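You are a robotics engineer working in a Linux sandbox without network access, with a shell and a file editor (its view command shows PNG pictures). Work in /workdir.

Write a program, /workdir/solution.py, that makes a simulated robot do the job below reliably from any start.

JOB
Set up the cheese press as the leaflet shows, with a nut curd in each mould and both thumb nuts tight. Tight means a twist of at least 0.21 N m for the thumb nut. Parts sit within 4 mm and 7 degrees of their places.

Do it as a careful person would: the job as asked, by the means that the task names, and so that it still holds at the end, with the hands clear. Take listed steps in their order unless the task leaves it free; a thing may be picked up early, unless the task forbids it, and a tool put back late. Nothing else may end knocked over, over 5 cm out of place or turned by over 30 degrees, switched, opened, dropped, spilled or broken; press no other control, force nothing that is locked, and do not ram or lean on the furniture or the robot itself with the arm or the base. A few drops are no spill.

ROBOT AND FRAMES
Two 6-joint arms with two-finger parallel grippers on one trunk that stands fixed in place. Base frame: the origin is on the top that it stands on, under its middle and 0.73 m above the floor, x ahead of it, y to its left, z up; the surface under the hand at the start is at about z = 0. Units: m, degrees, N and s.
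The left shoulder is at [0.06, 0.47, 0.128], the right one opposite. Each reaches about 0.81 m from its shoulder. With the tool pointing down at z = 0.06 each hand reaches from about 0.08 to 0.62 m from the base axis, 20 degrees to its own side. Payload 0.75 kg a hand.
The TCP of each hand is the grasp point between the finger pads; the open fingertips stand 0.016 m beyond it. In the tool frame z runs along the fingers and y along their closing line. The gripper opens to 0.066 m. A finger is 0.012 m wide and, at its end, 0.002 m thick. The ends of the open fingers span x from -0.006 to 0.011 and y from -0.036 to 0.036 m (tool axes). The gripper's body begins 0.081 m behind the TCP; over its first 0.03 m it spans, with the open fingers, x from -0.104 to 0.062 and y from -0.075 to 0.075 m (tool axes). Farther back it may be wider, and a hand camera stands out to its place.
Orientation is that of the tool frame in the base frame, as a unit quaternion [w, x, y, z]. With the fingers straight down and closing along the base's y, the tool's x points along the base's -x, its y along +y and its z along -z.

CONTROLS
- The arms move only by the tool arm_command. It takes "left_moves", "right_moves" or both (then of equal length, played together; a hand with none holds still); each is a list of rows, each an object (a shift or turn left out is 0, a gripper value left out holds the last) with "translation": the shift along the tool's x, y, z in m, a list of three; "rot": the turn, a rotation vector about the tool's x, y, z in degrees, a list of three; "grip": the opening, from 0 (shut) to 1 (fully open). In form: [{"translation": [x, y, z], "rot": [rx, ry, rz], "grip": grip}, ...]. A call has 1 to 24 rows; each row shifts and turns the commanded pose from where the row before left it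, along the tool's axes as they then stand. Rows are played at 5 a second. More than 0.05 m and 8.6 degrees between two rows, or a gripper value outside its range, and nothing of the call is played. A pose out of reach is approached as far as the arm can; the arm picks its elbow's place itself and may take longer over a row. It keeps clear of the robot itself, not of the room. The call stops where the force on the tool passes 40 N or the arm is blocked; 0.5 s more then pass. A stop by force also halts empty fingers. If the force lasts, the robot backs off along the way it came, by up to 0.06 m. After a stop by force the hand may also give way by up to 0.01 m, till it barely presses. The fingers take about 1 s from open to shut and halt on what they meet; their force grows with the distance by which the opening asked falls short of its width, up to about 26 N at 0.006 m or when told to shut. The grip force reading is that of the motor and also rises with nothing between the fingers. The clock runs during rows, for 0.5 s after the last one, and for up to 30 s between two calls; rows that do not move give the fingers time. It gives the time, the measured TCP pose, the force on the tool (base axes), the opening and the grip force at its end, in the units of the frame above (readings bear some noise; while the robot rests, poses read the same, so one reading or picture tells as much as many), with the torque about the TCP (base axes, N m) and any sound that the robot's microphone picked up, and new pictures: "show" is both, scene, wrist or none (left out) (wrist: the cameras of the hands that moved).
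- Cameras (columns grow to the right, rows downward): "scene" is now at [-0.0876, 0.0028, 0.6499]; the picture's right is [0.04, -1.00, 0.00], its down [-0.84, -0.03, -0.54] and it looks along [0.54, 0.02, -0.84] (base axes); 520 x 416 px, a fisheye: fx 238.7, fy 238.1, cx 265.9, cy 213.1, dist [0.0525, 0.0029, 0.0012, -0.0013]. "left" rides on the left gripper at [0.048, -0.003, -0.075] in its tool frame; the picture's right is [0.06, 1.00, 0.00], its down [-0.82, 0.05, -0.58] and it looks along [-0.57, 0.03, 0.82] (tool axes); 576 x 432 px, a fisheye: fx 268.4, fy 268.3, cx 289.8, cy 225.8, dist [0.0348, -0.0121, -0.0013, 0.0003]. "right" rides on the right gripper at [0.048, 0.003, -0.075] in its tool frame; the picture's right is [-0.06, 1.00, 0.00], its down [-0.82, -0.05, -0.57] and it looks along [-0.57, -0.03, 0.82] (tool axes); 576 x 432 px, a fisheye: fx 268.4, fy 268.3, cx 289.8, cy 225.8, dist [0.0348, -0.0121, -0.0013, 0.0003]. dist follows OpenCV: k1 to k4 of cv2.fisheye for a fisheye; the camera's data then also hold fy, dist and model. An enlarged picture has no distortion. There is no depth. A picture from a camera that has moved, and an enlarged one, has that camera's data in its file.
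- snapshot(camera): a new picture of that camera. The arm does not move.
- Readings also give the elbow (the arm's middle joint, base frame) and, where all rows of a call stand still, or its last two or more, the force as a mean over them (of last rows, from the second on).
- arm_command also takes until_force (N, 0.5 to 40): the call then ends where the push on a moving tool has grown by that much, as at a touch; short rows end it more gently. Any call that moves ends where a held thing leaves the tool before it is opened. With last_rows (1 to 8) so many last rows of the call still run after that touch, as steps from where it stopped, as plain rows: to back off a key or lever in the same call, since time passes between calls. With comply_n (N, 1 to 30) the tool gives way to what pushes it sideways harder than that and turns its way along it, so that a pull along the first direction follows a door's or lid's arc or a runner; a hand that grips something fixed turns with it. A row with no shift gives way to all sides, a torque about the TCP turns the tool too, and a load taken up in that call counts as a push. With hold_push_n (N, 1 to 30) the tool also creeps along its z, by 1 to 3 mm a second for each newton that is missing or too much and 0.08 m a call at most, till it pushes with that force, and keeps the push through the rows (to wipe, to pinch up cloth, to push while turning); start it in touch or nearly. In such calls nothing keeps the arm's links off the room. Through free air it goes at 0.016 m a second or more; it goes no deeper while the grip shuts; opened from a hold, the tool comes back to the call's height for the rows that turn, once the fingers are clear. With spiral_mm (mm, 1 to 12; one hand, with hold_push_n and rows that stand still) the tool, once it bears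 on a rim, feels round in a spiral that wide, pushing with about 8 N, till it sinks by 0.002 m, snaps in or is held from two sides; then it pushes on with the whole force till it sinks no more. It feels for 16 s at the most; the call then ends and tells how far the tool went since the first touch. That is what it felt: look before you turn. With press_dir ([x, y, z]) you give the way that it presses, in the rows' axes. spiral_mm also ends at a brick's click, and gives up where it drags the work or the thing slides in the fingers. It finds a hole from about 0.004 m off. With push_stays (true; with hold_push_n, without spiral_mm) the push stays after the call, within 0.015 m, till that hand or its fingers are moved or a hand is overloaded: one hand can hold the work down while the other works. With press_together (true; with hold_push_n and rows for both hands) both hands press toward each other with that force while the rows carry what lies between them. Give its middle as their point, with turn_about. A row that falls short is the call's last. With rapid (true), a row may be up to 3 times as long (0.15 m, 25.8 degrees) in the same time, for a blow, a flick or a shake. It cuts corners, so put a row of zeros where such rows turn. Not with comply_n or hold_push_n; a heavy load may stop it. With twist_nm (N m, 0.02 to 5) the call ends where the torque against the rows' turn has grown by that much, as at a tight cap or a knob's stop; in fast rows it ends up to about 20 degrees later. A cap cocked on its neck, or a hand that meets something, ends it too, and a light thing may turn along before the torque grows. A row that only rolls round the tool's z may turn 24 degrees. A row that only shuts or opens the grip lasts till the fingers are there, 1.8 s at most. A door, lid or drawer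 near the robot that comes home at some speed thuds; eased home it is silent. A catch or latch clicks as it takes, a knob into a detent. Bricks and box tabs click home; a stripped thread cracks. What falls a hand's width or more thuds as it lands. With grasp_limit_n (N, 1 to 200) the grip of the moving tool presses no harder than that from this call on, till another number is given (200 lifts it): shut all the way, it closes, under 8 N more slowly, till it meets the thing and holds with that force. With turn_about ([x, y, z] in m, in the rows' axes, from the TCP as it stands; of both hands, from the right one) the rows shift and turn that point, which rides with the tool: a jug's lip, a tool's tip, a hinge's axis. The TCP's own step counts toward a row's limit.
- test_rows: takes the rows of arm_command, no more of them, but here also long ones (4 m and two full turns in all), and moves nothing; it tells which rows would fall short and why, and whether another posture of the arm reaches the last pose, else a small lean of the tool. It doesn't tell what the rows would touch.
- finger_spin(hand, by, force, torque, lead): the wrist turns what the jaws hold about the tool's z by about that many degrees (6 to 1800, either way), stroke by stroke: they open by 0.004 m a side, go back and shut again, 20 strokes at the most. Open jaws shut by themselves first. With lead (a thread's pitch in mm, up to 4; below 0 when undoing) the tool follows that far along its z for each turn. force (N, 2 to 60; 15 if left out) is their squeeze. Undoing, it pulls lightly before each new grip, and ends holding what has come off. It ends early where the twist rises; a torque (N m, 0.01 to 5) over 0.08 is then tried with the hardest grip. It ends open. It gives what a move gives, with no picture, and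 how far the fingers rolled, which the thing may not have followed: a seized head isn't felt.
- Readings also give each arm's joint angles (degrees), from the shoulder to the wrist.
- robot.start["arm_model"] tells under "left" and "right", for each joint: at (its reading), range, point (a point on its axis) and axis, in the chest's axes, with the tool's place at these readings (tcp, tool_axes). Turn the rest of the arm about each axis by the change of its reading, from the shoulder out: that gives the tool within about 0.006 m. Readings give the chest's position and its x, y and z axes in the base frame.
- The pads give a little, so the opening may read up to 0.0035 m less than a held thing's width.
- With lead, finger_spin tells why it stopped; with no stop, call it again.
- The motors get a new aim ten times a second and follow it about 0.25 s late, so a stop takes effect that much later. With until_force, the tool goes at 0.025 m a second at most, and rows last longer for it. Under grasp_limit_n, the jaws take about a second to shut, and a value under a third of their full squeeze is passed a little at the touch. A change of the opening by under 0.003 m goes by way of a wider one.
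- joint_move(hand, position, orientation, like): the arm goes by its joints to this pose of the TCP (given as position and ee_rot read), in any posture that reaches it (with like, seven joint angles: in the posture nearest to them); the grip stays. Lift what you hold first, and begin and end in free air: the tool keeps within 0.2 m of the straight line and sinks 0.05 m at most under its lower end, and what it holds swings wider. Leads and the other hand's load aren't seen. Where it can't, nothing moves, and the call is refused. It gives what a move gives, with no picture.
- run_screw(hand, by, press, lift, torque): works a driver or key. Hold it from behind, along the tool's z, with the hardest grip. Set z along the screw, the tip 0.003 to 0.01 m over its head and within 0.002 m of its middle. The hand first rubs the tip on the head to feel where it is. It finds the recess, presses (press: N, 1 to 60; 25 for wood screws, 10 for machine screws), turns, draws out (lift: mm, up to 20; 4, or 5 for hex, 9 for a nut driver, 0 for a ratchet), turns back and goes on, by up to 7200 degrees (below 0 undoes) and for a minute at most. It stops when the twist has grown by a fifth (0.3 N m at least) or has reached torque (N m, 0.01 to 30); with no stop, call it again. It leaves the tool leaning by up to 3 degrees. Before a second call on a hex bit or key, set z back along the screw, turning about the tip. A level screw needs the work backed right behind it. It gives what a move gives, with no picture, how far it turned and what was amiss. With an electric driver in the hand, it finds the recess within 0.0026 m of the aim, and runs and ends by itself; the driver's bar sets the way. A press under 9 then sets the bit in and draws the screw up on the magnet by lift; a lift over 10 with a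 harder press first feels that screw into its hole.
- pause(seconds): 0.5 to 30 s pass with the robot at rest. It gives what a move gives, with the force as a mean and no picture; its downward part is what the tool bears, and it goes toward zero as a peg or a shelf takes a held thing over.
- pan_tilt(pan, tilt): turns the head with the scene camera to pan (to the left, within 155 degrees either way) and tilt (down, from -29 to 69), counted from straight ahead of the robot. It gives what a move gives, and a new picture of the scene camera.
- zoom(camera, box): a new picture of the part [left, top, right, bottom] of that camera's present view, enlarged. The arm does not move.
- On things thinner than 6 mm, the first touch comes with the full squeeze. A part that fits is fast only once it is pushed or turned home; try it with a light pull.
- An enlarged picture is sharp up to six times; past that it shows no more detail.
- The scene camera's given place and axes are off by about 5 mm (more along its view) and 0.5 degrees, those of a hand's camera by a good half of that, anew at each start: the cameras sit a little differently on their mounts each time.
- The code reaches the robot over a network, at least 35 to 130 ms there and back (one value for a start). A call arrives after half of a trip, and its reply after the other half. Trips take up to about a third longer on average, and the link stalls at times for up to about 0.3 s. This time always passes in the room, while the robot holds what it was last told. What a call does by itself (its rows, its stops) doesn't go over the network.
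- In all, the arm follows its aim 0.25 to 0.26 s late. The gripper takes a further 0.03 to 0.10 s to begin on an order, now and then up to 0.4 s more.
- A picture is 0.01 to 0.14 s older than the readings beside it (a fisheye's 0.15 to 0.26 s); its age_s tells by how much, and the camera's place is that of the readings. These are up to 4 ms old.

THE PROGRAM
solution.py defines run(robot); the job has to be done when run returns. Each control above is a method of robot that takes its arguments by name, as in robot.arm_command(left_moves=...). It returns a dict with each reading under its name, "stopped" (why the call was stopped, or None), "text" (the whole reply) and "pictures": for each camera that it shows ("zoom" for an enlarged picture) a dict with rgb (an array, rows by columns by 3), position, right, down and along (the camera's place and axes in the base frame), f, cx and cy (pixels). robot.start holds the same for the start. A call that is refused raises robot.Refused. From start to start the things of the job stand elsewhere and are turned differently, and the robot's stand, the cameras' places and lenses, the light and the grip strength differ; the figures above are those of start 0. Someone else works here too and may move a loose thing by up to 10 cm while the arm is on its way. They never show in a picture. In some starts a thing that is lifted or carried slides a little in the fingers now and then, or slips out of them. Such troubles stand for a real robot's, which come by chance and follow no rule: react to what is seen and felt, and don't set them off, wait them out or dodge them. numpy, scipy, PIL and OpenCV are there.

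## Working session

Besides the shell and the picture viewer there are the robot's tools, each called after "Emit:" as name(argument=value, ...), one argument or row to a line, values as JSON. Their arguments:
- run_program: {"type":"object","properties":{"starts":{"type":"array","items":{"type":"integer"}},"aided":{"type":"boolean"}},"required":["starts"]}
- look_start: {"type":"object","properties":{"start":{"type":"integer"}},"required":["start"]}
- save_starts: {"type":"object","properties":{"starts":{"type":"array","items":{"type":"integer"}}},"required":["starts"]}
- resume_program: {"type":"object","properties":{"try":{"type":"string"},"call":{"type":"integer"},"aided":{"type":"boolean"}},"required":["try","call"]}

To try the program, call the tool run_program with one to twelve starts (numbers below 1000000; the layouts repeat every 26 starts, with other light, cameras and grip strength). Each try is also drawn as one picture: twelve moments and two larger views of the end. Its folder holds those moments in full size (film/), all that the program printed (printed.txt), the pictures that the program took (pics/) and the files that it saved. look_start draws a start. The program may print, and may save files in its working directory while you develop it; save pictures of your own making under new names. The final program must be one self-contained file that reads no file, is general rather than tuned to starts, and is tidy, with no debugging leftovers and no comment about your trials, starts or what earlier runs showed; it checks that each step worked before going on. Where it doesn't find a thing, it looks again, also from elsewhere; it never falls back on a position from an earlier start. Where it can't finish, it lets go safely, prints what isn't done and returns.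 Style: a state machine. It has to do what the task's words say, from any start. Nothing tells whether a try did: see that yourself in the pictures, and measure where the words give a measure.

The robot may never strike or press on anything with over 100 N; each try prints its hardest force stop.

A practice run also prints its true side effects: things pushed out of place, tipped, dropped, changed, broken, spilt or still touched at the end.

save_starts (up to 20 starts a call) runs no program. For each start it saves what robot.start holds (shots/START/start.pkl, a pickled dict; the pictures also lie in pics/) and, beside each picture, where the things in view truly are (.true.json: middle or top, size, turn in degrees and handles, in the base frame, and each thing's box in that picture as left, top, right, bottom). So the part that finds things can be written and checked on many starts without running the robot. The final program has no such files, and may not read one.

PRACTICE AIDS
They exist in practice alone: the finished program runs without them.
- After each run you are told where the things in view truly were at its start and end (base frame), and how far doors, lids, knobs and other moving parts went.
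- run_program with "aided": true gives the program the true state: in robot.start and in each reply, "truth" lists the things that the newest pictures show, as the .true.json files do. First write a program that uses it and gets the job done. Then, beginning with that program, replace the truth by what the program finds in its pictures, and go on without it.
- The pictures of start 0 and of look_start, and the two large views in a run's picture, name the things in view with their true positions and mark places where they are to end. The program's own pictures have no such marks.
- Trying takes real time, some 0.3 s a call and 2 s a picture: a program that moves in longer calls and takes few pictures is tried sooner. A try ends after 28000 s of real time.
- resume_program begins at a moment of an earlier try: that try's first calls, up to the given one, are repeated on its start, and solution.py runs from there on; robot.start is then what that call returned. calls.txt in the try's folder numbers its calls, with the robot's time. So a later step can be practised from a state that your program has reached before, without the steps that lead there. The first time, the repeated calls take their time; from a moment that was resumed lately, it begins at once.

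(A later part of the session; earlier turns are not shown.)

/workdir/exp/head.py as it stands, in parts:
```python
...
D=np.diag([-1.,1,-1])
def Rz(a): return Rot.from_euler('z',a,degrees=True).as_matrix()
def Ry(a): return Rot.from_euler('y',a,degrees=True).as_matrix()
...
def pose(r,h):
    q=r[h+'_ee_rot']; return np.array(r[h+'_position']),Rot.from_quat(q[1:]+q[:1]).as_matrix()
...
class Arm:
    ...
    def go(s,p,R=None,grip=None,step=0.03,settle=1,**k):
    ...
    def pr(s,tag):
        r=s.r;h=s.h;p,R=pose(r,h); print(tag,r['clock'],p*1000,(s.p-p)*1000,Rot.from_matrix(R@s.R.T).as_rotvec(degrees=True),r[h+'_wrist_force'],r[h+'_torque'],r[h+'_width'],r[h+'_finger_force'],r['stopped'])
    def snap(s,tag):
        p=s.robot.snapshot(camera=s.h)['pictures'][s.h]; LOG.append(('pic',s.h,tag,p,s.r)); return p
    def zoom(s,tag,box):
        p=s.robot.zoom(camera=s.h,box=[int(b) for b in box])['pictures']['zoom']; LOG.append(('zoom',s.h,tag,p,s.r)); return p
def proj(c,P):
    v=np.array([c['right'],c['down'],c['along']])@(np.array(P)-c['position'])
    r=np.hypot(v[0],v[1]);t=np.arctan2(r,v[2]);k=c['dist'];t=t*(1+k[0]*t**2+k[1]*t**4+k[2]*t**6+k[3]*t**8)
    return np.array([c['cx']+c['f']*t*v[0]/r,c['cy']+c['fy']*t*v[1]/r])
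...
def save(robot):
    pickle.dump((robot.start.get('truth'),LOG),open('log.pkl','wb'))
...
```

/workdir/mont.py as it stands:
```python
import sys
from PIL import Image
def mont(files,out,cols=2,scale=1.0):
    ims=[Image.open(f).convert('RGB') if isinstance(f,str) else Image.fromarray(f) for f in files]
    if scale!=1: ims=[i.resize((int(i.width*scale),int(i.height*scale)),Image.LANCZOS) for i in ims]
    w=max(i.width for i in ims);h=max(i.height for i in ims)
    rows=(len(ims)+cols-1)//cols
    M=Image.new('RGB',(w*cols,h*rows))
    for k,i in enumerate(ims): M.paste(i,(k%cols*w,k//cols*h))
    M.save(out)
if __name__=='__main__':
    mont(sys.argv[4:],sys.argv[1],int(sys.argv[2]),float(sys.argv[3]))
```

Emit:
run_program(
  starts=[5],
  aided=true,
)

```text
start 5: the program ran to its end; ended at 65 s after 57 calls; force stops 0; side effects: none; picture: runs/006_start5/film.png
truly, at the start (base frame, m): press base middle [0.305, -0.01, 0.083], turned -90.0 degrees; drain disc middle [0.192, 0.267, 0.015], turned 69.0 degrees; drain disc middle [0.194, -0.296, 0.015], turned 54.0 degrees; cheese mould middle [0.171, 0.165, 0.031], turned -23.0 degrees; cheese mould middle [0.192, -0.069, 0.035], turned -1.0 degrees; nut curd middle [0.43, 0.163, 0.024], turned -95.0 degrees; nut curd middle [0.435, -0.368, 0.024], turned 165.0 degrees; wooden follower middle [0.352, 0.294, 0.028], turned -120.0 degrees; wooden follower middle [0.281, -0.24, 0.028], turned -75.0 degrees; press spring middle [0.258, 0.363, 0.012], turned 88.0 degrees; press spring middle [0.269, -0.296, 0.022], turned 2.0 degrees; cross bar middle [0.425, -0.01, 0.016], turned -90.0 degrees; thumb nut middle [0.506, 0.329, 0.018], turned 129.0 degrees; thumb nut middle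 [0.491, -0.049, 0.018], turned 52.0 degrees; green prep board middle [0.35, -0.01, 0.005], turned -90.0 degrees; leaflet middle [0.623, -0.01, 0.133], turned -90.0 degrees
truly, at the end (base frame, m): press base middle [0.305, -0.01, 0.083], turned -90.0 degrees; drain disc middle [0.192, 0.267, 0.015], turned 69.0 degrees; drain disc middle [0.194, -0.296, 0.015], turned 54.0 degrees; cheese mould middle [0.171, 0.165, 0.031], turned -23.0 degrees; cheese mould middle [0.192, -0.069, 0.035], turned -1.0 degrees; nut curd middle [0.43, 0.163, 0.024], turned -95.0 degrees; nut curd middle [0.435, -0.368, 0.024], turned 165.0 degrees; wooden follower middle [0.352, 0.294, 0.028], turned -120.0 degrees; wooden follower middle [0.281, -0.24, 0.028], turned -75.0 degrees; press spring middle [0.258, 0.363, 0.012], turned 88.0 degrees; press spring middle [0.269, -0.296, 0.022], turned 2.0 degrees; cross bar middle [0.425, -0.01, 0.016], turned -90.0 degrees; thumb nut middle [0.506, 0.329, 0.018], turned 129.0 degrees; thumb nut middle [0.491, -0.049, 0.018], turned 52.0 degrees; green prep board middle [0.35, -0.01, 0.005], turned -90.0 degrees; leaflet middle [0.623, -0.01, 0.133], turned -90.0 degrees
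```

```bash
cd /workdir; d=$(ls -d runs/* | tail -1); tr -s ' ' < $d/o.txt | cut -d'[' -f1,3- 
```

```text
jm [0.2 0.3 6.7] q [53.89 30.78 40.89] e [-0. -0.27 -0.9 0.01 0.19 0. ] tau [0.03 1.84 3.48 0.01 2.6 ]
go [-0.6 -3.2 15.1] q [42.24 10.78 78.68] e [-0.25 -2.16 0.03 -0.05 -0.3 -0.49] tau [ 0.13 -0.16 -2.85 0.08 -1.89]
pause [-0.5 -2.8 15.1] q [42.21 10.71 78.77] e [-0.22 -2.09 -0.07 -0.05 -0.28 -0.45] tau [ 0.02 0.17 -2.08 0.03 -1.54]
j0+1 [-0.87 -2.18 15.1 ] q [42.21 10.68 78.81] e [-0.12 -2.06 -0.11 -0.05 -0.27 -0.45] tau [ 0.15 0.08 -2.02 0.13 -1.44]
j0+1 [-1.54 -1.65 15.1 ] q [42.19 10.71 78.77] e [-0.01 -2.09 -0.07 -0.04 -0.28 -0.09] tau [ 0.21 -0.04 -2.08 0.11 -1.39]
j0+1 [-2.02 -1.13 15.1 ] q [42.19 10.6 78.92] e [ 0.1 -1.98 -0.22 -0.05 -0.08 -0.09] tau [-0.04 -0.26 -2.48 0.02 -1.58]
j0+1 [-2.19 -0.81 15. ] q [42.24 10.58 78.93] e [ 0.15 -1.96 -0.23 -0.05 -0.09 -0.14] tau [-0.19 -0.08 -1.69 -0.09 -1.1 ]
j0+1 [-1.77 -0.79 15.2 ] q [42.38 10.52 79.06] e [ 0.11 -1.89 -0.36 -0.05 -0.02 -0.05] tau [-0.19 -0.21 -2.59 -0.06 -1.72]
j0+1 [-1.44 -0.87 15. ] q [42.51 10.48 79.07] e [ 0.08 -1.85 -0.37 -0.06 -0.05 -0.18] tau [-0.26 -0.06 -2.19 -0.12 -1.49]
j0+1 [-1.52 -0.65 15. ] q [42.58 10.46 79.1 ] e [ 0.11 -1.84 -0.4 -0.06 -0.04 -0.25] tau [-0.18 0.23 -1.49 -0.09 -1.14]
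paus [-1.32 -0.75 14.6 ] q [42.65 10.38 79.12] e [ 0.04 -1.76 -0.42 0.02 -0.01 -0.32] tau [ 0.37 0.39 -1.06 0.21 -0.92]
j0-1 [-0.74 -1.27 14.6 ] q [42.66 10.37 79.14] e [-0.07 -1.75 -0.44 0.02 -0. -0.32] tau [-0.09 -0.18 -2.26 0.01 -1.44]
j0-1 [-0.26 -1.79 14.5 ] q [42.66 10.37 79.12] e [-0.17 -1.75 -0.42 0.02 -0.02 -0.32] tau [-0.3 0.61 -0.56 -0.12 -0.66]
j0-1 [ 0.21 -2.21 14.4 ] q [42.6 10.3 79.2] e [-0.22 -1.68 -0.49 -0.07 0.06 -0.28] tau [-0.15 0.05 -1.6 -0.05 -1.11]
j0-1 [-0.41 -1.53 14.1 ] q [42.38 10.3 79.14] e [-0.09 -1.68 -0.44 -0.06 0. -0.05] tau [-0.18 0.4 -1.04 -0.03 -0.93]
j0-1 [ 0.06 -2.05 14.1 ] q [42.38 10.3 79.14] e [-0.19 -1.68 -0.44 -0.06 0. -0.05] tau [ 0.03 0.41 -0.85 0.11 -0.75]
j0-1 [-0.17 -1.77 14.1 ] q [42.23 10.3 79.14] e [-0.14 -1.67 -0.44 -0.05 0. 0.1 ] tau [-0.02 0.42 -0.5 0.01 -0.54]
j0-1 [-0.29 -1.79 14. ] q [42.16 10.26 79.17] e [-0.17 -1.64 -0.47 0.03 0.08 0.17] tau [ 0.36 0.51 -0.64 0.18 -0.6 ]
j0-1 [-1.12 -1.02 13.9 ] q [41.82 10.29 79.12] e [ 0.06 -1.66 -0.42 -0.13 0.05 0.16] tau [ 0.28 0.73 0.23 0.05 -0.23]
j0-1 [-0.65 -1.54 13.7 ] q [41.78 10.23 79.15] e [ 0. -1.61 -0.45 -0.21 0.1 0.2 ] tau [-0.44 0.46 0.17 -0.25 -0.13]
paus [-0.85 -1.54 12.9 ] q [41.8 10.2 79.04] e [-0.01 -1.58 -0.34 -0.14 0.04 0.07] tau [ 0.07 0.64 -0.22 0. -0.53]
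j1+1 [-0.52 -1.27 9.98] q [41.8 10.26 78.94] e [-0.02 -1.24 -0.24 -0.14 0. 0.07] tau [-0.23 -0.07 -0.91 -0.08 -0.5 ]
j1+1 [-0.1 -0.61 7.06] q [41.81 10.19 79.02] e [-0.02 -0.76 -0.32 -0.06 0.1 0.06] tau [-0.4 -0.11 0. -0.13 0.04]
j1+1 [ 0.4 -0.26 4.23] q [41.82 10.2 79. ] e [-0.03 -0.37 -0.31 -0.06 0.09 0.05] tau [0.43 0.18 0.92 0.16 0.52]
j1+1 [1.08 0.38 3. ] q [41.79 10.43 79. ] e [-0. -0.2 -0.31 -0.12 -0.09 0.08] tau [0.59 0.3 1.8 0.29 1.03]
j1+1 [1.36 0.8 1.16] q [41.78 10.57 79. ] e [ 0.01 0.06 -0.32 -0.11 -0.1 0.09] tau [ 0.24 -0.49 0.04 0.14 0.46]
j1+1 [1.11 0.91 1.92] q [41.8 11.11 78.96] e [-0.01 -0.08 -0.28 -0. -0.17 0.08] tau [ 0.04 -0.17 0.73 0.03 0.67]
j1+1 [1.06 0.5 2.78] q [41.77 11.65 78.94] e [ 0.02 -0.21 -0.26 -0.13 -0.15 0.22] tau [0.26 0.59 1.67 0.08 0.85]
paus [0.76 0.4 2.88] q [41.75 11.71 78.87] e [ 0.04 -0.27 -0.2 -0.13 -0.15 0.23] tau [0.09 0.28 1.18 0.06 0.66]
j1-1 [0.13 0.22 5.73] q [41.79 11.7 78.88] e [-0. -0.66 -0.2 0.03 -0.14 0.2 ] tau [ 0.1 -0.44 -0.39 0.07 0.03]
j1-1 [-0.01 -0.07 8.57] q [41.77 11.71 78.88] e [ 0.02 -1.06 -0.21 -0.05 -0.22 0.22] tau [-0.17 0.69 1.84 -0.02 0.86]
j1-1 [-0.47 -0.48 11.31] q [41.77 11.71 78.86] e [ 0.02 -1.46 -0.19 -0.05 -0.24 0.22] tau [-0.04 0.21 -0.49 0.01 -0.42]
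j1-1 [-1.44 -1.01 14.45] q [41.77 11.62 79.03] e [ 0.02 -1.77 -0.36 0.02 0.09 0.22] tau [-0.14 0.05 -2.35 -0.11 -1.65]
j1-1 [-1.93 -1.54 17.28] q [41.78 11.63 79.01] e [ 0.01 -2.19 -0.35 0.02 0.09 0.21] tau [-0.25 0.74 -0.47 -0.09 -0.94]
j1-1 [-1.83 -1.59 19.11] q [41.79 11.49 79.02] e [-0. -2.44 -0.36 0.02 -0.04 0.2 ] tau [ 0.02 1.05 -0.15 0.03 -0.89]
j1-1 [-1.65 -1.35 17.03] q [41.8 10.77 79.06] e [-0.01 -2.12 -0.4 0.06 0.01 0.07] tau [-0.02 0.1 -1.79 -0.04 -1.32]
j1-1 [-1.48 -1.43 15.35] q [41.77 10.11 79.09] e [ 0.02 -1.85 -0.44 -0.06 0.1 0.1 ] tau [-0.08 0.8 -0.64 -0.02 -0.96]
j1-1 [-1.93 -1.91 17.97] q [41.78 10.09 79.07] e [ 0.01 -2.24 -0.42 -0.06 0.07 0.09] tau [-0.05 1.37 0.09 0.02 -0.82]
paus [-2.03 -1.51 16.97] q [41.72 9.94 79.08] e [ 0.07 -2.09 -0.43 -0.07 0.09 0.15] tau [ 0.02 0.82 -0.63 0.07 -1.04]
j2+1 [-2.63 -2.05 15.28] q [41.72 9.92 79.1 ] e [ 0.07 -2.06 -0.15 -0.07 0.09 0.15] tau [-0.17 -0.85 -3.24 -0.11 -1.85]
j2+1 [-2.95 -2.28 13.81] q [41.76 9.86 79.21] e [ 0.03 -2. 0.04 0.01 0.05 0.12] tau [-0.19 -0.3 -2.3 -0.07 -1.64]
j2+1 [-2.37 -1.53 14.13] q [41.7 9.75 79.72] e [ 0.08 -1.89 -0.17 -0.04 0.05 0.17] tau [-0.34 -0.72 -3.01 -0.15 -1.77]
j2+1 [-2.5 -1.88 13.27] q [41.73 9.74 79.88] e [ 0.05 -1.88 -0.03 -0.03 0.03 0.14] tau [ 0.22 -0.04 -2.01 0.14 -1.54]
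j2+1 [-2.43 -1.63 13.51] q [41.72 9.72 80.25] e [ 0.07 -1.86 -0.11 -0.02 0.07 0.15] tau [-0.09 -0.51 -2.45 -0.02 -1.37]
j2+1 [-2.07 -1.49 13.25] q [41.79 9.73 80.5 ] e [-0. -1.87 -0.06 0.08 -0.07 0.08] tau [-0.45 -0.34 -2.67 -0.16 -1.64]
j2+1 [-2.01 -1.26 13.7 ] q [41.74 9.66 80.98] e [ 0.05 -1.8 -0.24 0.02 0.09 0.13] tau [-0.51 0.04 -2.16 -0.22 -1.51]
paus [-1.61 -0.86 13.7 ] q [41.73 9.55 81.13] e [ 0.05 -1.69 -0.39 0.02 0.14 0.14] tau [-0.29 0.23 -1.61 -0.06 -1.25]
j2-1 [-0.86 -0.19 15.14] q [41.73 9.55 81.12] e [ 0.05 -1.69 -0.67 0.02 0.12 0.14] tau [-0.6 0.39 -0.47 -0.29 -0.73]
j2-1 [-0.12 0.48 16.39] q [41.73 9.55 81.06] e [ 0.05 -1.69 -0.92 0.02 0.06 0.14] tau [0.32 1.11 1.16 0.18 0.2 ]
j2-1 [-0.08 0.44 15.85] q [41.77 9.46 80.77] e [ 0.02 -1.6 -0.92 0.08 0.08 0.1 ] tau [-0.45 1.43 1.64 -0.19 0.26]
j2-1 [ 0.06 0.39 16.01] q [41.78 9.53 80.4 ] e [ 0. -1.67 -0.86 0.07 -0.05 0.2 ] tau [-0.13 1.28 1.56 -0.06 0.39]
j2-1 [-0.52 0.14 15.18] q [41.74 9.51 79.96] e [ 0.04 -1.64 -0.71 0.04 -0.03 0.13] tau [-0.21 1.31 1.39 -0.09 0.2 ]
j2-1 [-0.2 0.09 15.65] q [41.73 9.5 79.75] e [ 0.05 -1.63 -0.81 -0.05 -0.01 0.14] tau [-0.26 1.78 2.01 -0.12 0.49]
j2-1 [-0.68 -0.37 14.73] q [41.76 9.55 79.2 ] e [ 0.02 -1.68 -0.56 0. -0.1 0.11] tau [-0.15 1.58 1.95 -0.1 0.44]
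j2-1 [-0.18 0.16 15.31] q [41.75 9.48 79.1 ] e [ 0.04 -1.61 -0.76 -0. -0.11 0.12] tau [0.11 1.42 1.86 0.07 0.56]
j2-1 [-0.37 -0.41 14.5 ] q [41.78 9.45 78.67] e [ 0.01 -1.58 -0.63 -0.03 -0.08 0.21] tau [0.03 1.48 1.97 0.03 0.51]
paus [-0.77 -0.41 13.3 ] q [41.78 9.35 78.59] e [ 0.01 -1.48 -0.55 0.04 -0.02 0.21] tau [-0.46 0.87 0.83 -0.19 0. ]
```

```bash
cd /workdir
cat exp/head.py > solution.py; cat >> solution.py <<'E'
def run(robot):
  try:
    A={h:Arm(robot,h) for h in('left','right')}
    l,a=A['left'],A['right']
    a.go([0.3,-0.3,0.2],D)
    l.go([0.3,0.3,0.25],Rz(-90)@D)
    l.go([0.3,0.1,0.3],Rz(-90)@D@Ry(-70),settle=3); l.pr('l')
    for yaw in (0,90,-90):
        a.go([0.3,-0.3,0.2],Rz(yaw)@D,settle=2)
        p=l.snap('g'); u=proj(p,[0.3,-0.3,0.26]); w=75
        l.zoom(f'g{yaw}',[u[0]-w,u[1]-w,u[0]+w,u[1]+w])
    a.go([0.36,-0.24,0.13],Rz(0)@D)
    for g in (1,0.5,0.15):
        a.go(a.p,grip=g,settle=6); a.snap('f'); a.zoom('f',[160,100,420,260])
  finally: save(robot)
E
```

```text
(no output)
```

Emit:
run_program(
  starts=[9],
  aided=true,
)

```text
start 9: the program ran to its end; ended at 33 s after 25 calls; force stops 0; side effects: none; picture: runs/007_start9/film.png
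truly, at the start (base frame, m): press base middle [0.252, 0.073, 0.082], turned 173.0 degrees; drain disc middle [0.31, 0.194, 0.015], turned 124.0 degrees; drain disc middle [0.427, -0.277, 0.015], turned 89.0 degrees; cheese mould middle [0.209, 0.332, 0.035], turned -171.0 degrees; cheese mould middle [0.347, -0.346, 0.035], turned 1.0 degrees; nut curd middle [0.481, 0.348, 0.024], turned 79.0 degrees; nut curd middle [0.524, -0.353, 0.02], turned 156.0 degrees; wooden follower middle [0.443, 0.221, 0.028], turned 22.0 degrees; wooden follower middle [0.169, -0.111, 0.023], turned -2.0 degrees; press spring middle [0.536, 0.233, 0.012], turned -135.0 degrees; press spring middle [0.484, -0.022, 0.022], turned 33.0 degrees; cross bar middle [0.425, -0.01, 0.016], turned -90.0 degrees; thumb nut middle [0.163, 0.236, 0.008], turned 157.0 degrees; thumb nut middle [0.343, -0.068, 0.018], turned -24.0 degrees; green prep board middle [0.35, -0.01, 0.005], turned -90.0 degrees; leaflet middle [0.623, -0.01, 0.133], turned -90.0 degrees
truly, at the end (base frame, m): press base middle [0.252, 0.073, 0.082], turned 173.0 degrees; drain disc middle [0.31, 0.194, 0.015], turned 124.0 degrees; drain disc middle [0.427, -0.277, 0.015], turned 89.0 degrees; cheese mould middle [0.209, 0.332, 0.035], turned -171.0 degrees; cheese mould middle [0.347, -0.346, 0.035], turned 1.0 degrees; nut curd middle [0.481, 0.348, 0.024], turned 79.0 degrees; nut curd middle [0.524, -0.353, 0.02], turned 156.0 degrees; wooden follower middle [0.443, 0.221, 0.028], turned 22.0 degrees; wooden follower middle [0.169, -0.111, 0.023], turned -2.0 degrees; press spring middle [0.536, 0.233, 0.012], turned -135.0 degrees; press spring middle [0.484, -0.022, 0.022], turned 33.0 degrees; cross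 bar middle [0.425, -0.01, 0.016], turned -90.0 degrees; thumb nut middle [0.163, 0.236, 0.008], turned 157.0 degrees; thumb nut middle [0.343, -0.068, 0.018], turned -24.0 degrees; green prep board middle [0.35, -0.01, 0.005], turned -90.0 degrees; red cloth middle [0.34, -0.514, 0.005], its own corners [[0.475, -0.444, 0.001], [0.468, -0.589, 0.001], [0.217, -0.615, 0.001], [0.21, -0.478, 0.001]], 56% lying open
l 10.8 [298.6 100.2 300.1] [ 1.4 -0.2 -0.1] [ 0.39 -0.21 -0.15] [0.8, 1.0, 2.5] [0.07, 0.02, -0.19] 0.0659 0.0 None
```

```bash
cd /workdir; cat > exp/g.py <<'E'
exec(open('exp/head.py').read())
from mont import mont
T,L=pickle.load(open('runs/007_start9/log.pkl','rb'))
ims=[]
for l in L:
    if l[0]=='zoom' and l[1]=='left':
        c=l[3]; p,R=pose(l[4],'right')
        # rectify on the plane through the tool axis that faces the camera
        ax=R[:,0] if l[2]=='g0' else R[:,1]
        X,Z=np.meshgrid(np.arange(-140,140,.5),np.arange(-220,60,.5))
        P=p+X[...,None]*ax/1000+Z[...,None]*R[:,2]/1000
        v=(P-c['position'])@np.array([c['right'],c['down'],c['along']]).T
        im=cv2.remap(c['rgb'],np.float32(c['cx']+c['f']*v[...,0]/v[...,2]),np.float32(c['cy']+c['f']*v[...,1]/v[...,2]),1)
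        im=np.uint8(255*(im/255.)**.6)
        im[::40]=im[::40]//2+np.uint8([120,0,0]); im[:,::40]=im[:,::40]//2+np.uint8([120,0,0]); im[440]=(0,255,0); im[:,280]=(0,255,0)
        ims.append(im)
for l in L:
    if l[1]=='right' and l[0]=='pic': ims.append(np.uint8(255*(l[3]['rgb']/255.)**.5)); print(l[4]['right_width'])
mont(ims,'v/a.png',3)
E
python3 -c "exec(open('exp/g.py').read())"
```

```text
0.0659
0.0329
0.01
```

View /workdir/v/a.png

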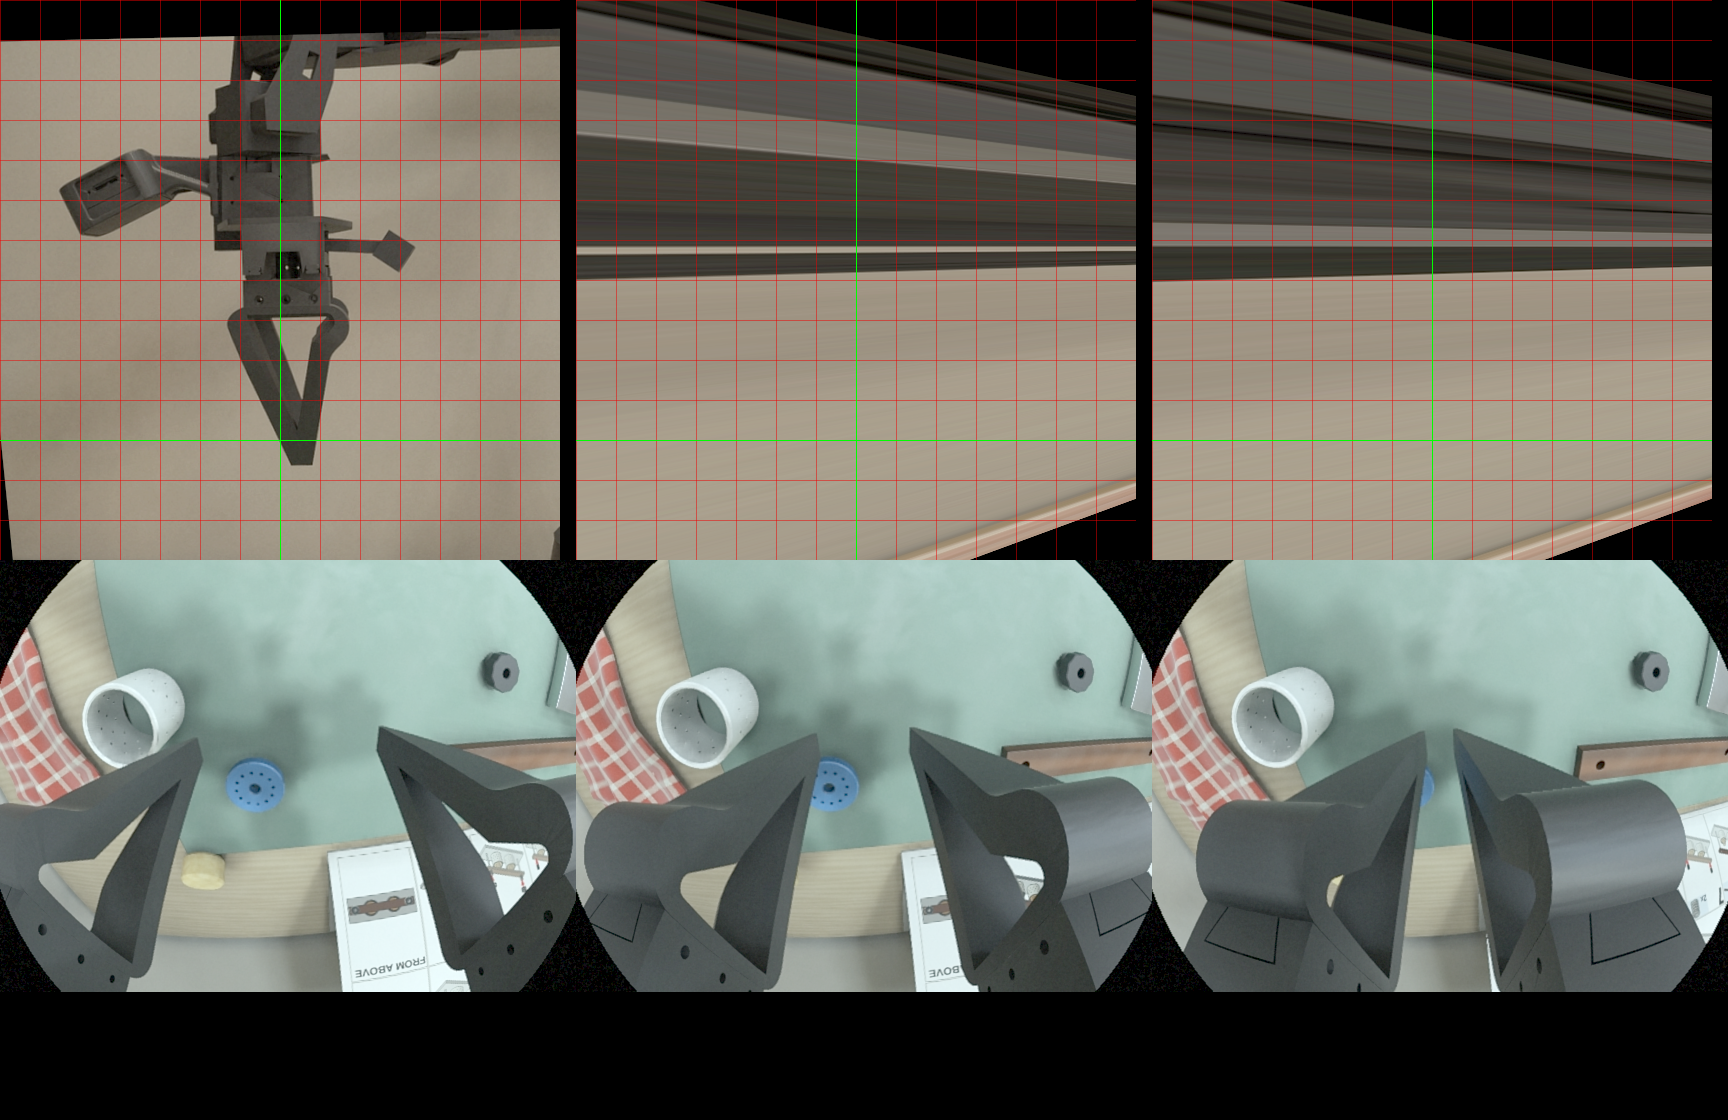

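```bash
cd /workdir; cat > exp/g.py <<'E'
exec(open('exp/head.py').read())
from mont import mont
T,L=pickle.load(open('runs/007_start9/log.pkl','rb'))
ims=[]
for l in L:
    if l[0]=='zoom' and l[1]=='left' and l[2]!='g0':
        c=l[3]; p,R=pose(l[4],'right')
        ax=R[:,0]
        X,Z=np.meshgrid(np.arange(-100,100,.5),np.arange(-220,60,.5))
        P=p+X[...,None]*ax/1000+Z[...,None]*R[:,2]/1000
        v=(P-c['position'])@np.array([c['right'],c['down'],c['along']]).T
        im=cv2.remap(c['rgb'],np.float32(c['cx']+c['f']*v[...,0]/v[...,2]),np.float32(c['cy']+c['f']*v[...,1]/v[...,2]),1)
        im=np.uint8(255*(im/255.)**.6)
        im[::40]=im[::40]//2+np.uint8([120,0,0]); im[:,::40]=im[:,::40]//2+np.uint8([120,0,0]); im[440]=(0,255,0); im[:,200]=(0,255,0)
        ims.append(im)
for l in L:
    if l[1]=='right' and l[0]=='pic' and l[4]['right_width']>.06:
        c=l[3]; p,R=pose(l[4],'right'); w=l[4]['right_width']
        print('cam in tool',R.T@(c['position']-p)*1000, R.T@c['right'],R.T@c['along'])
        for s in(1,-1):
            X,Z=np.meshgrid(np.arange(-40,40,.2),np.arange(-80,30,.2))
            P=p+X[...,None]*R[:,0]/1000+Z[...,None]*R[:,2]/1000+s*w/2*R[:,1]
            v=(P-c['position'])@np.array([c['right'],c['down'],c['along']]).T
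            r=np.hypot(v[...,0],v[...,1]);t=np.arctan2(r,v[...,2]);k=c['dist'];t=t*(1+k[0]*t**2+k[1]*t**4+k[2]*t**6+k[3]*t**8)
            im=cv2.remap(c['rgb'],np.float32(c['cx']+c['f']*t*v[...,0]/r),np.float32(c['cy']+c['fy']*t*v[...,1]/r),2)
            im=np.uint8(255*(im/255.)**.5)
            im[::50]=im[::50]//2+np.uint8([120,0,0]); im[:,::50]=im[:,::50]//2+np.uint8([120,0,0]); im[400]=(0,255,0); im[:,200]=(0,255,0)
            ims.append(im)
mont(ims,'v/a.png',4)
E
python3 -c "exec(open('exp/g.py').read())"
```

```text
cam in tool [ 46.97   2.17 -75.08] [-0.06  1.    0.  ] [-0.57 -0.04  0.82]
```

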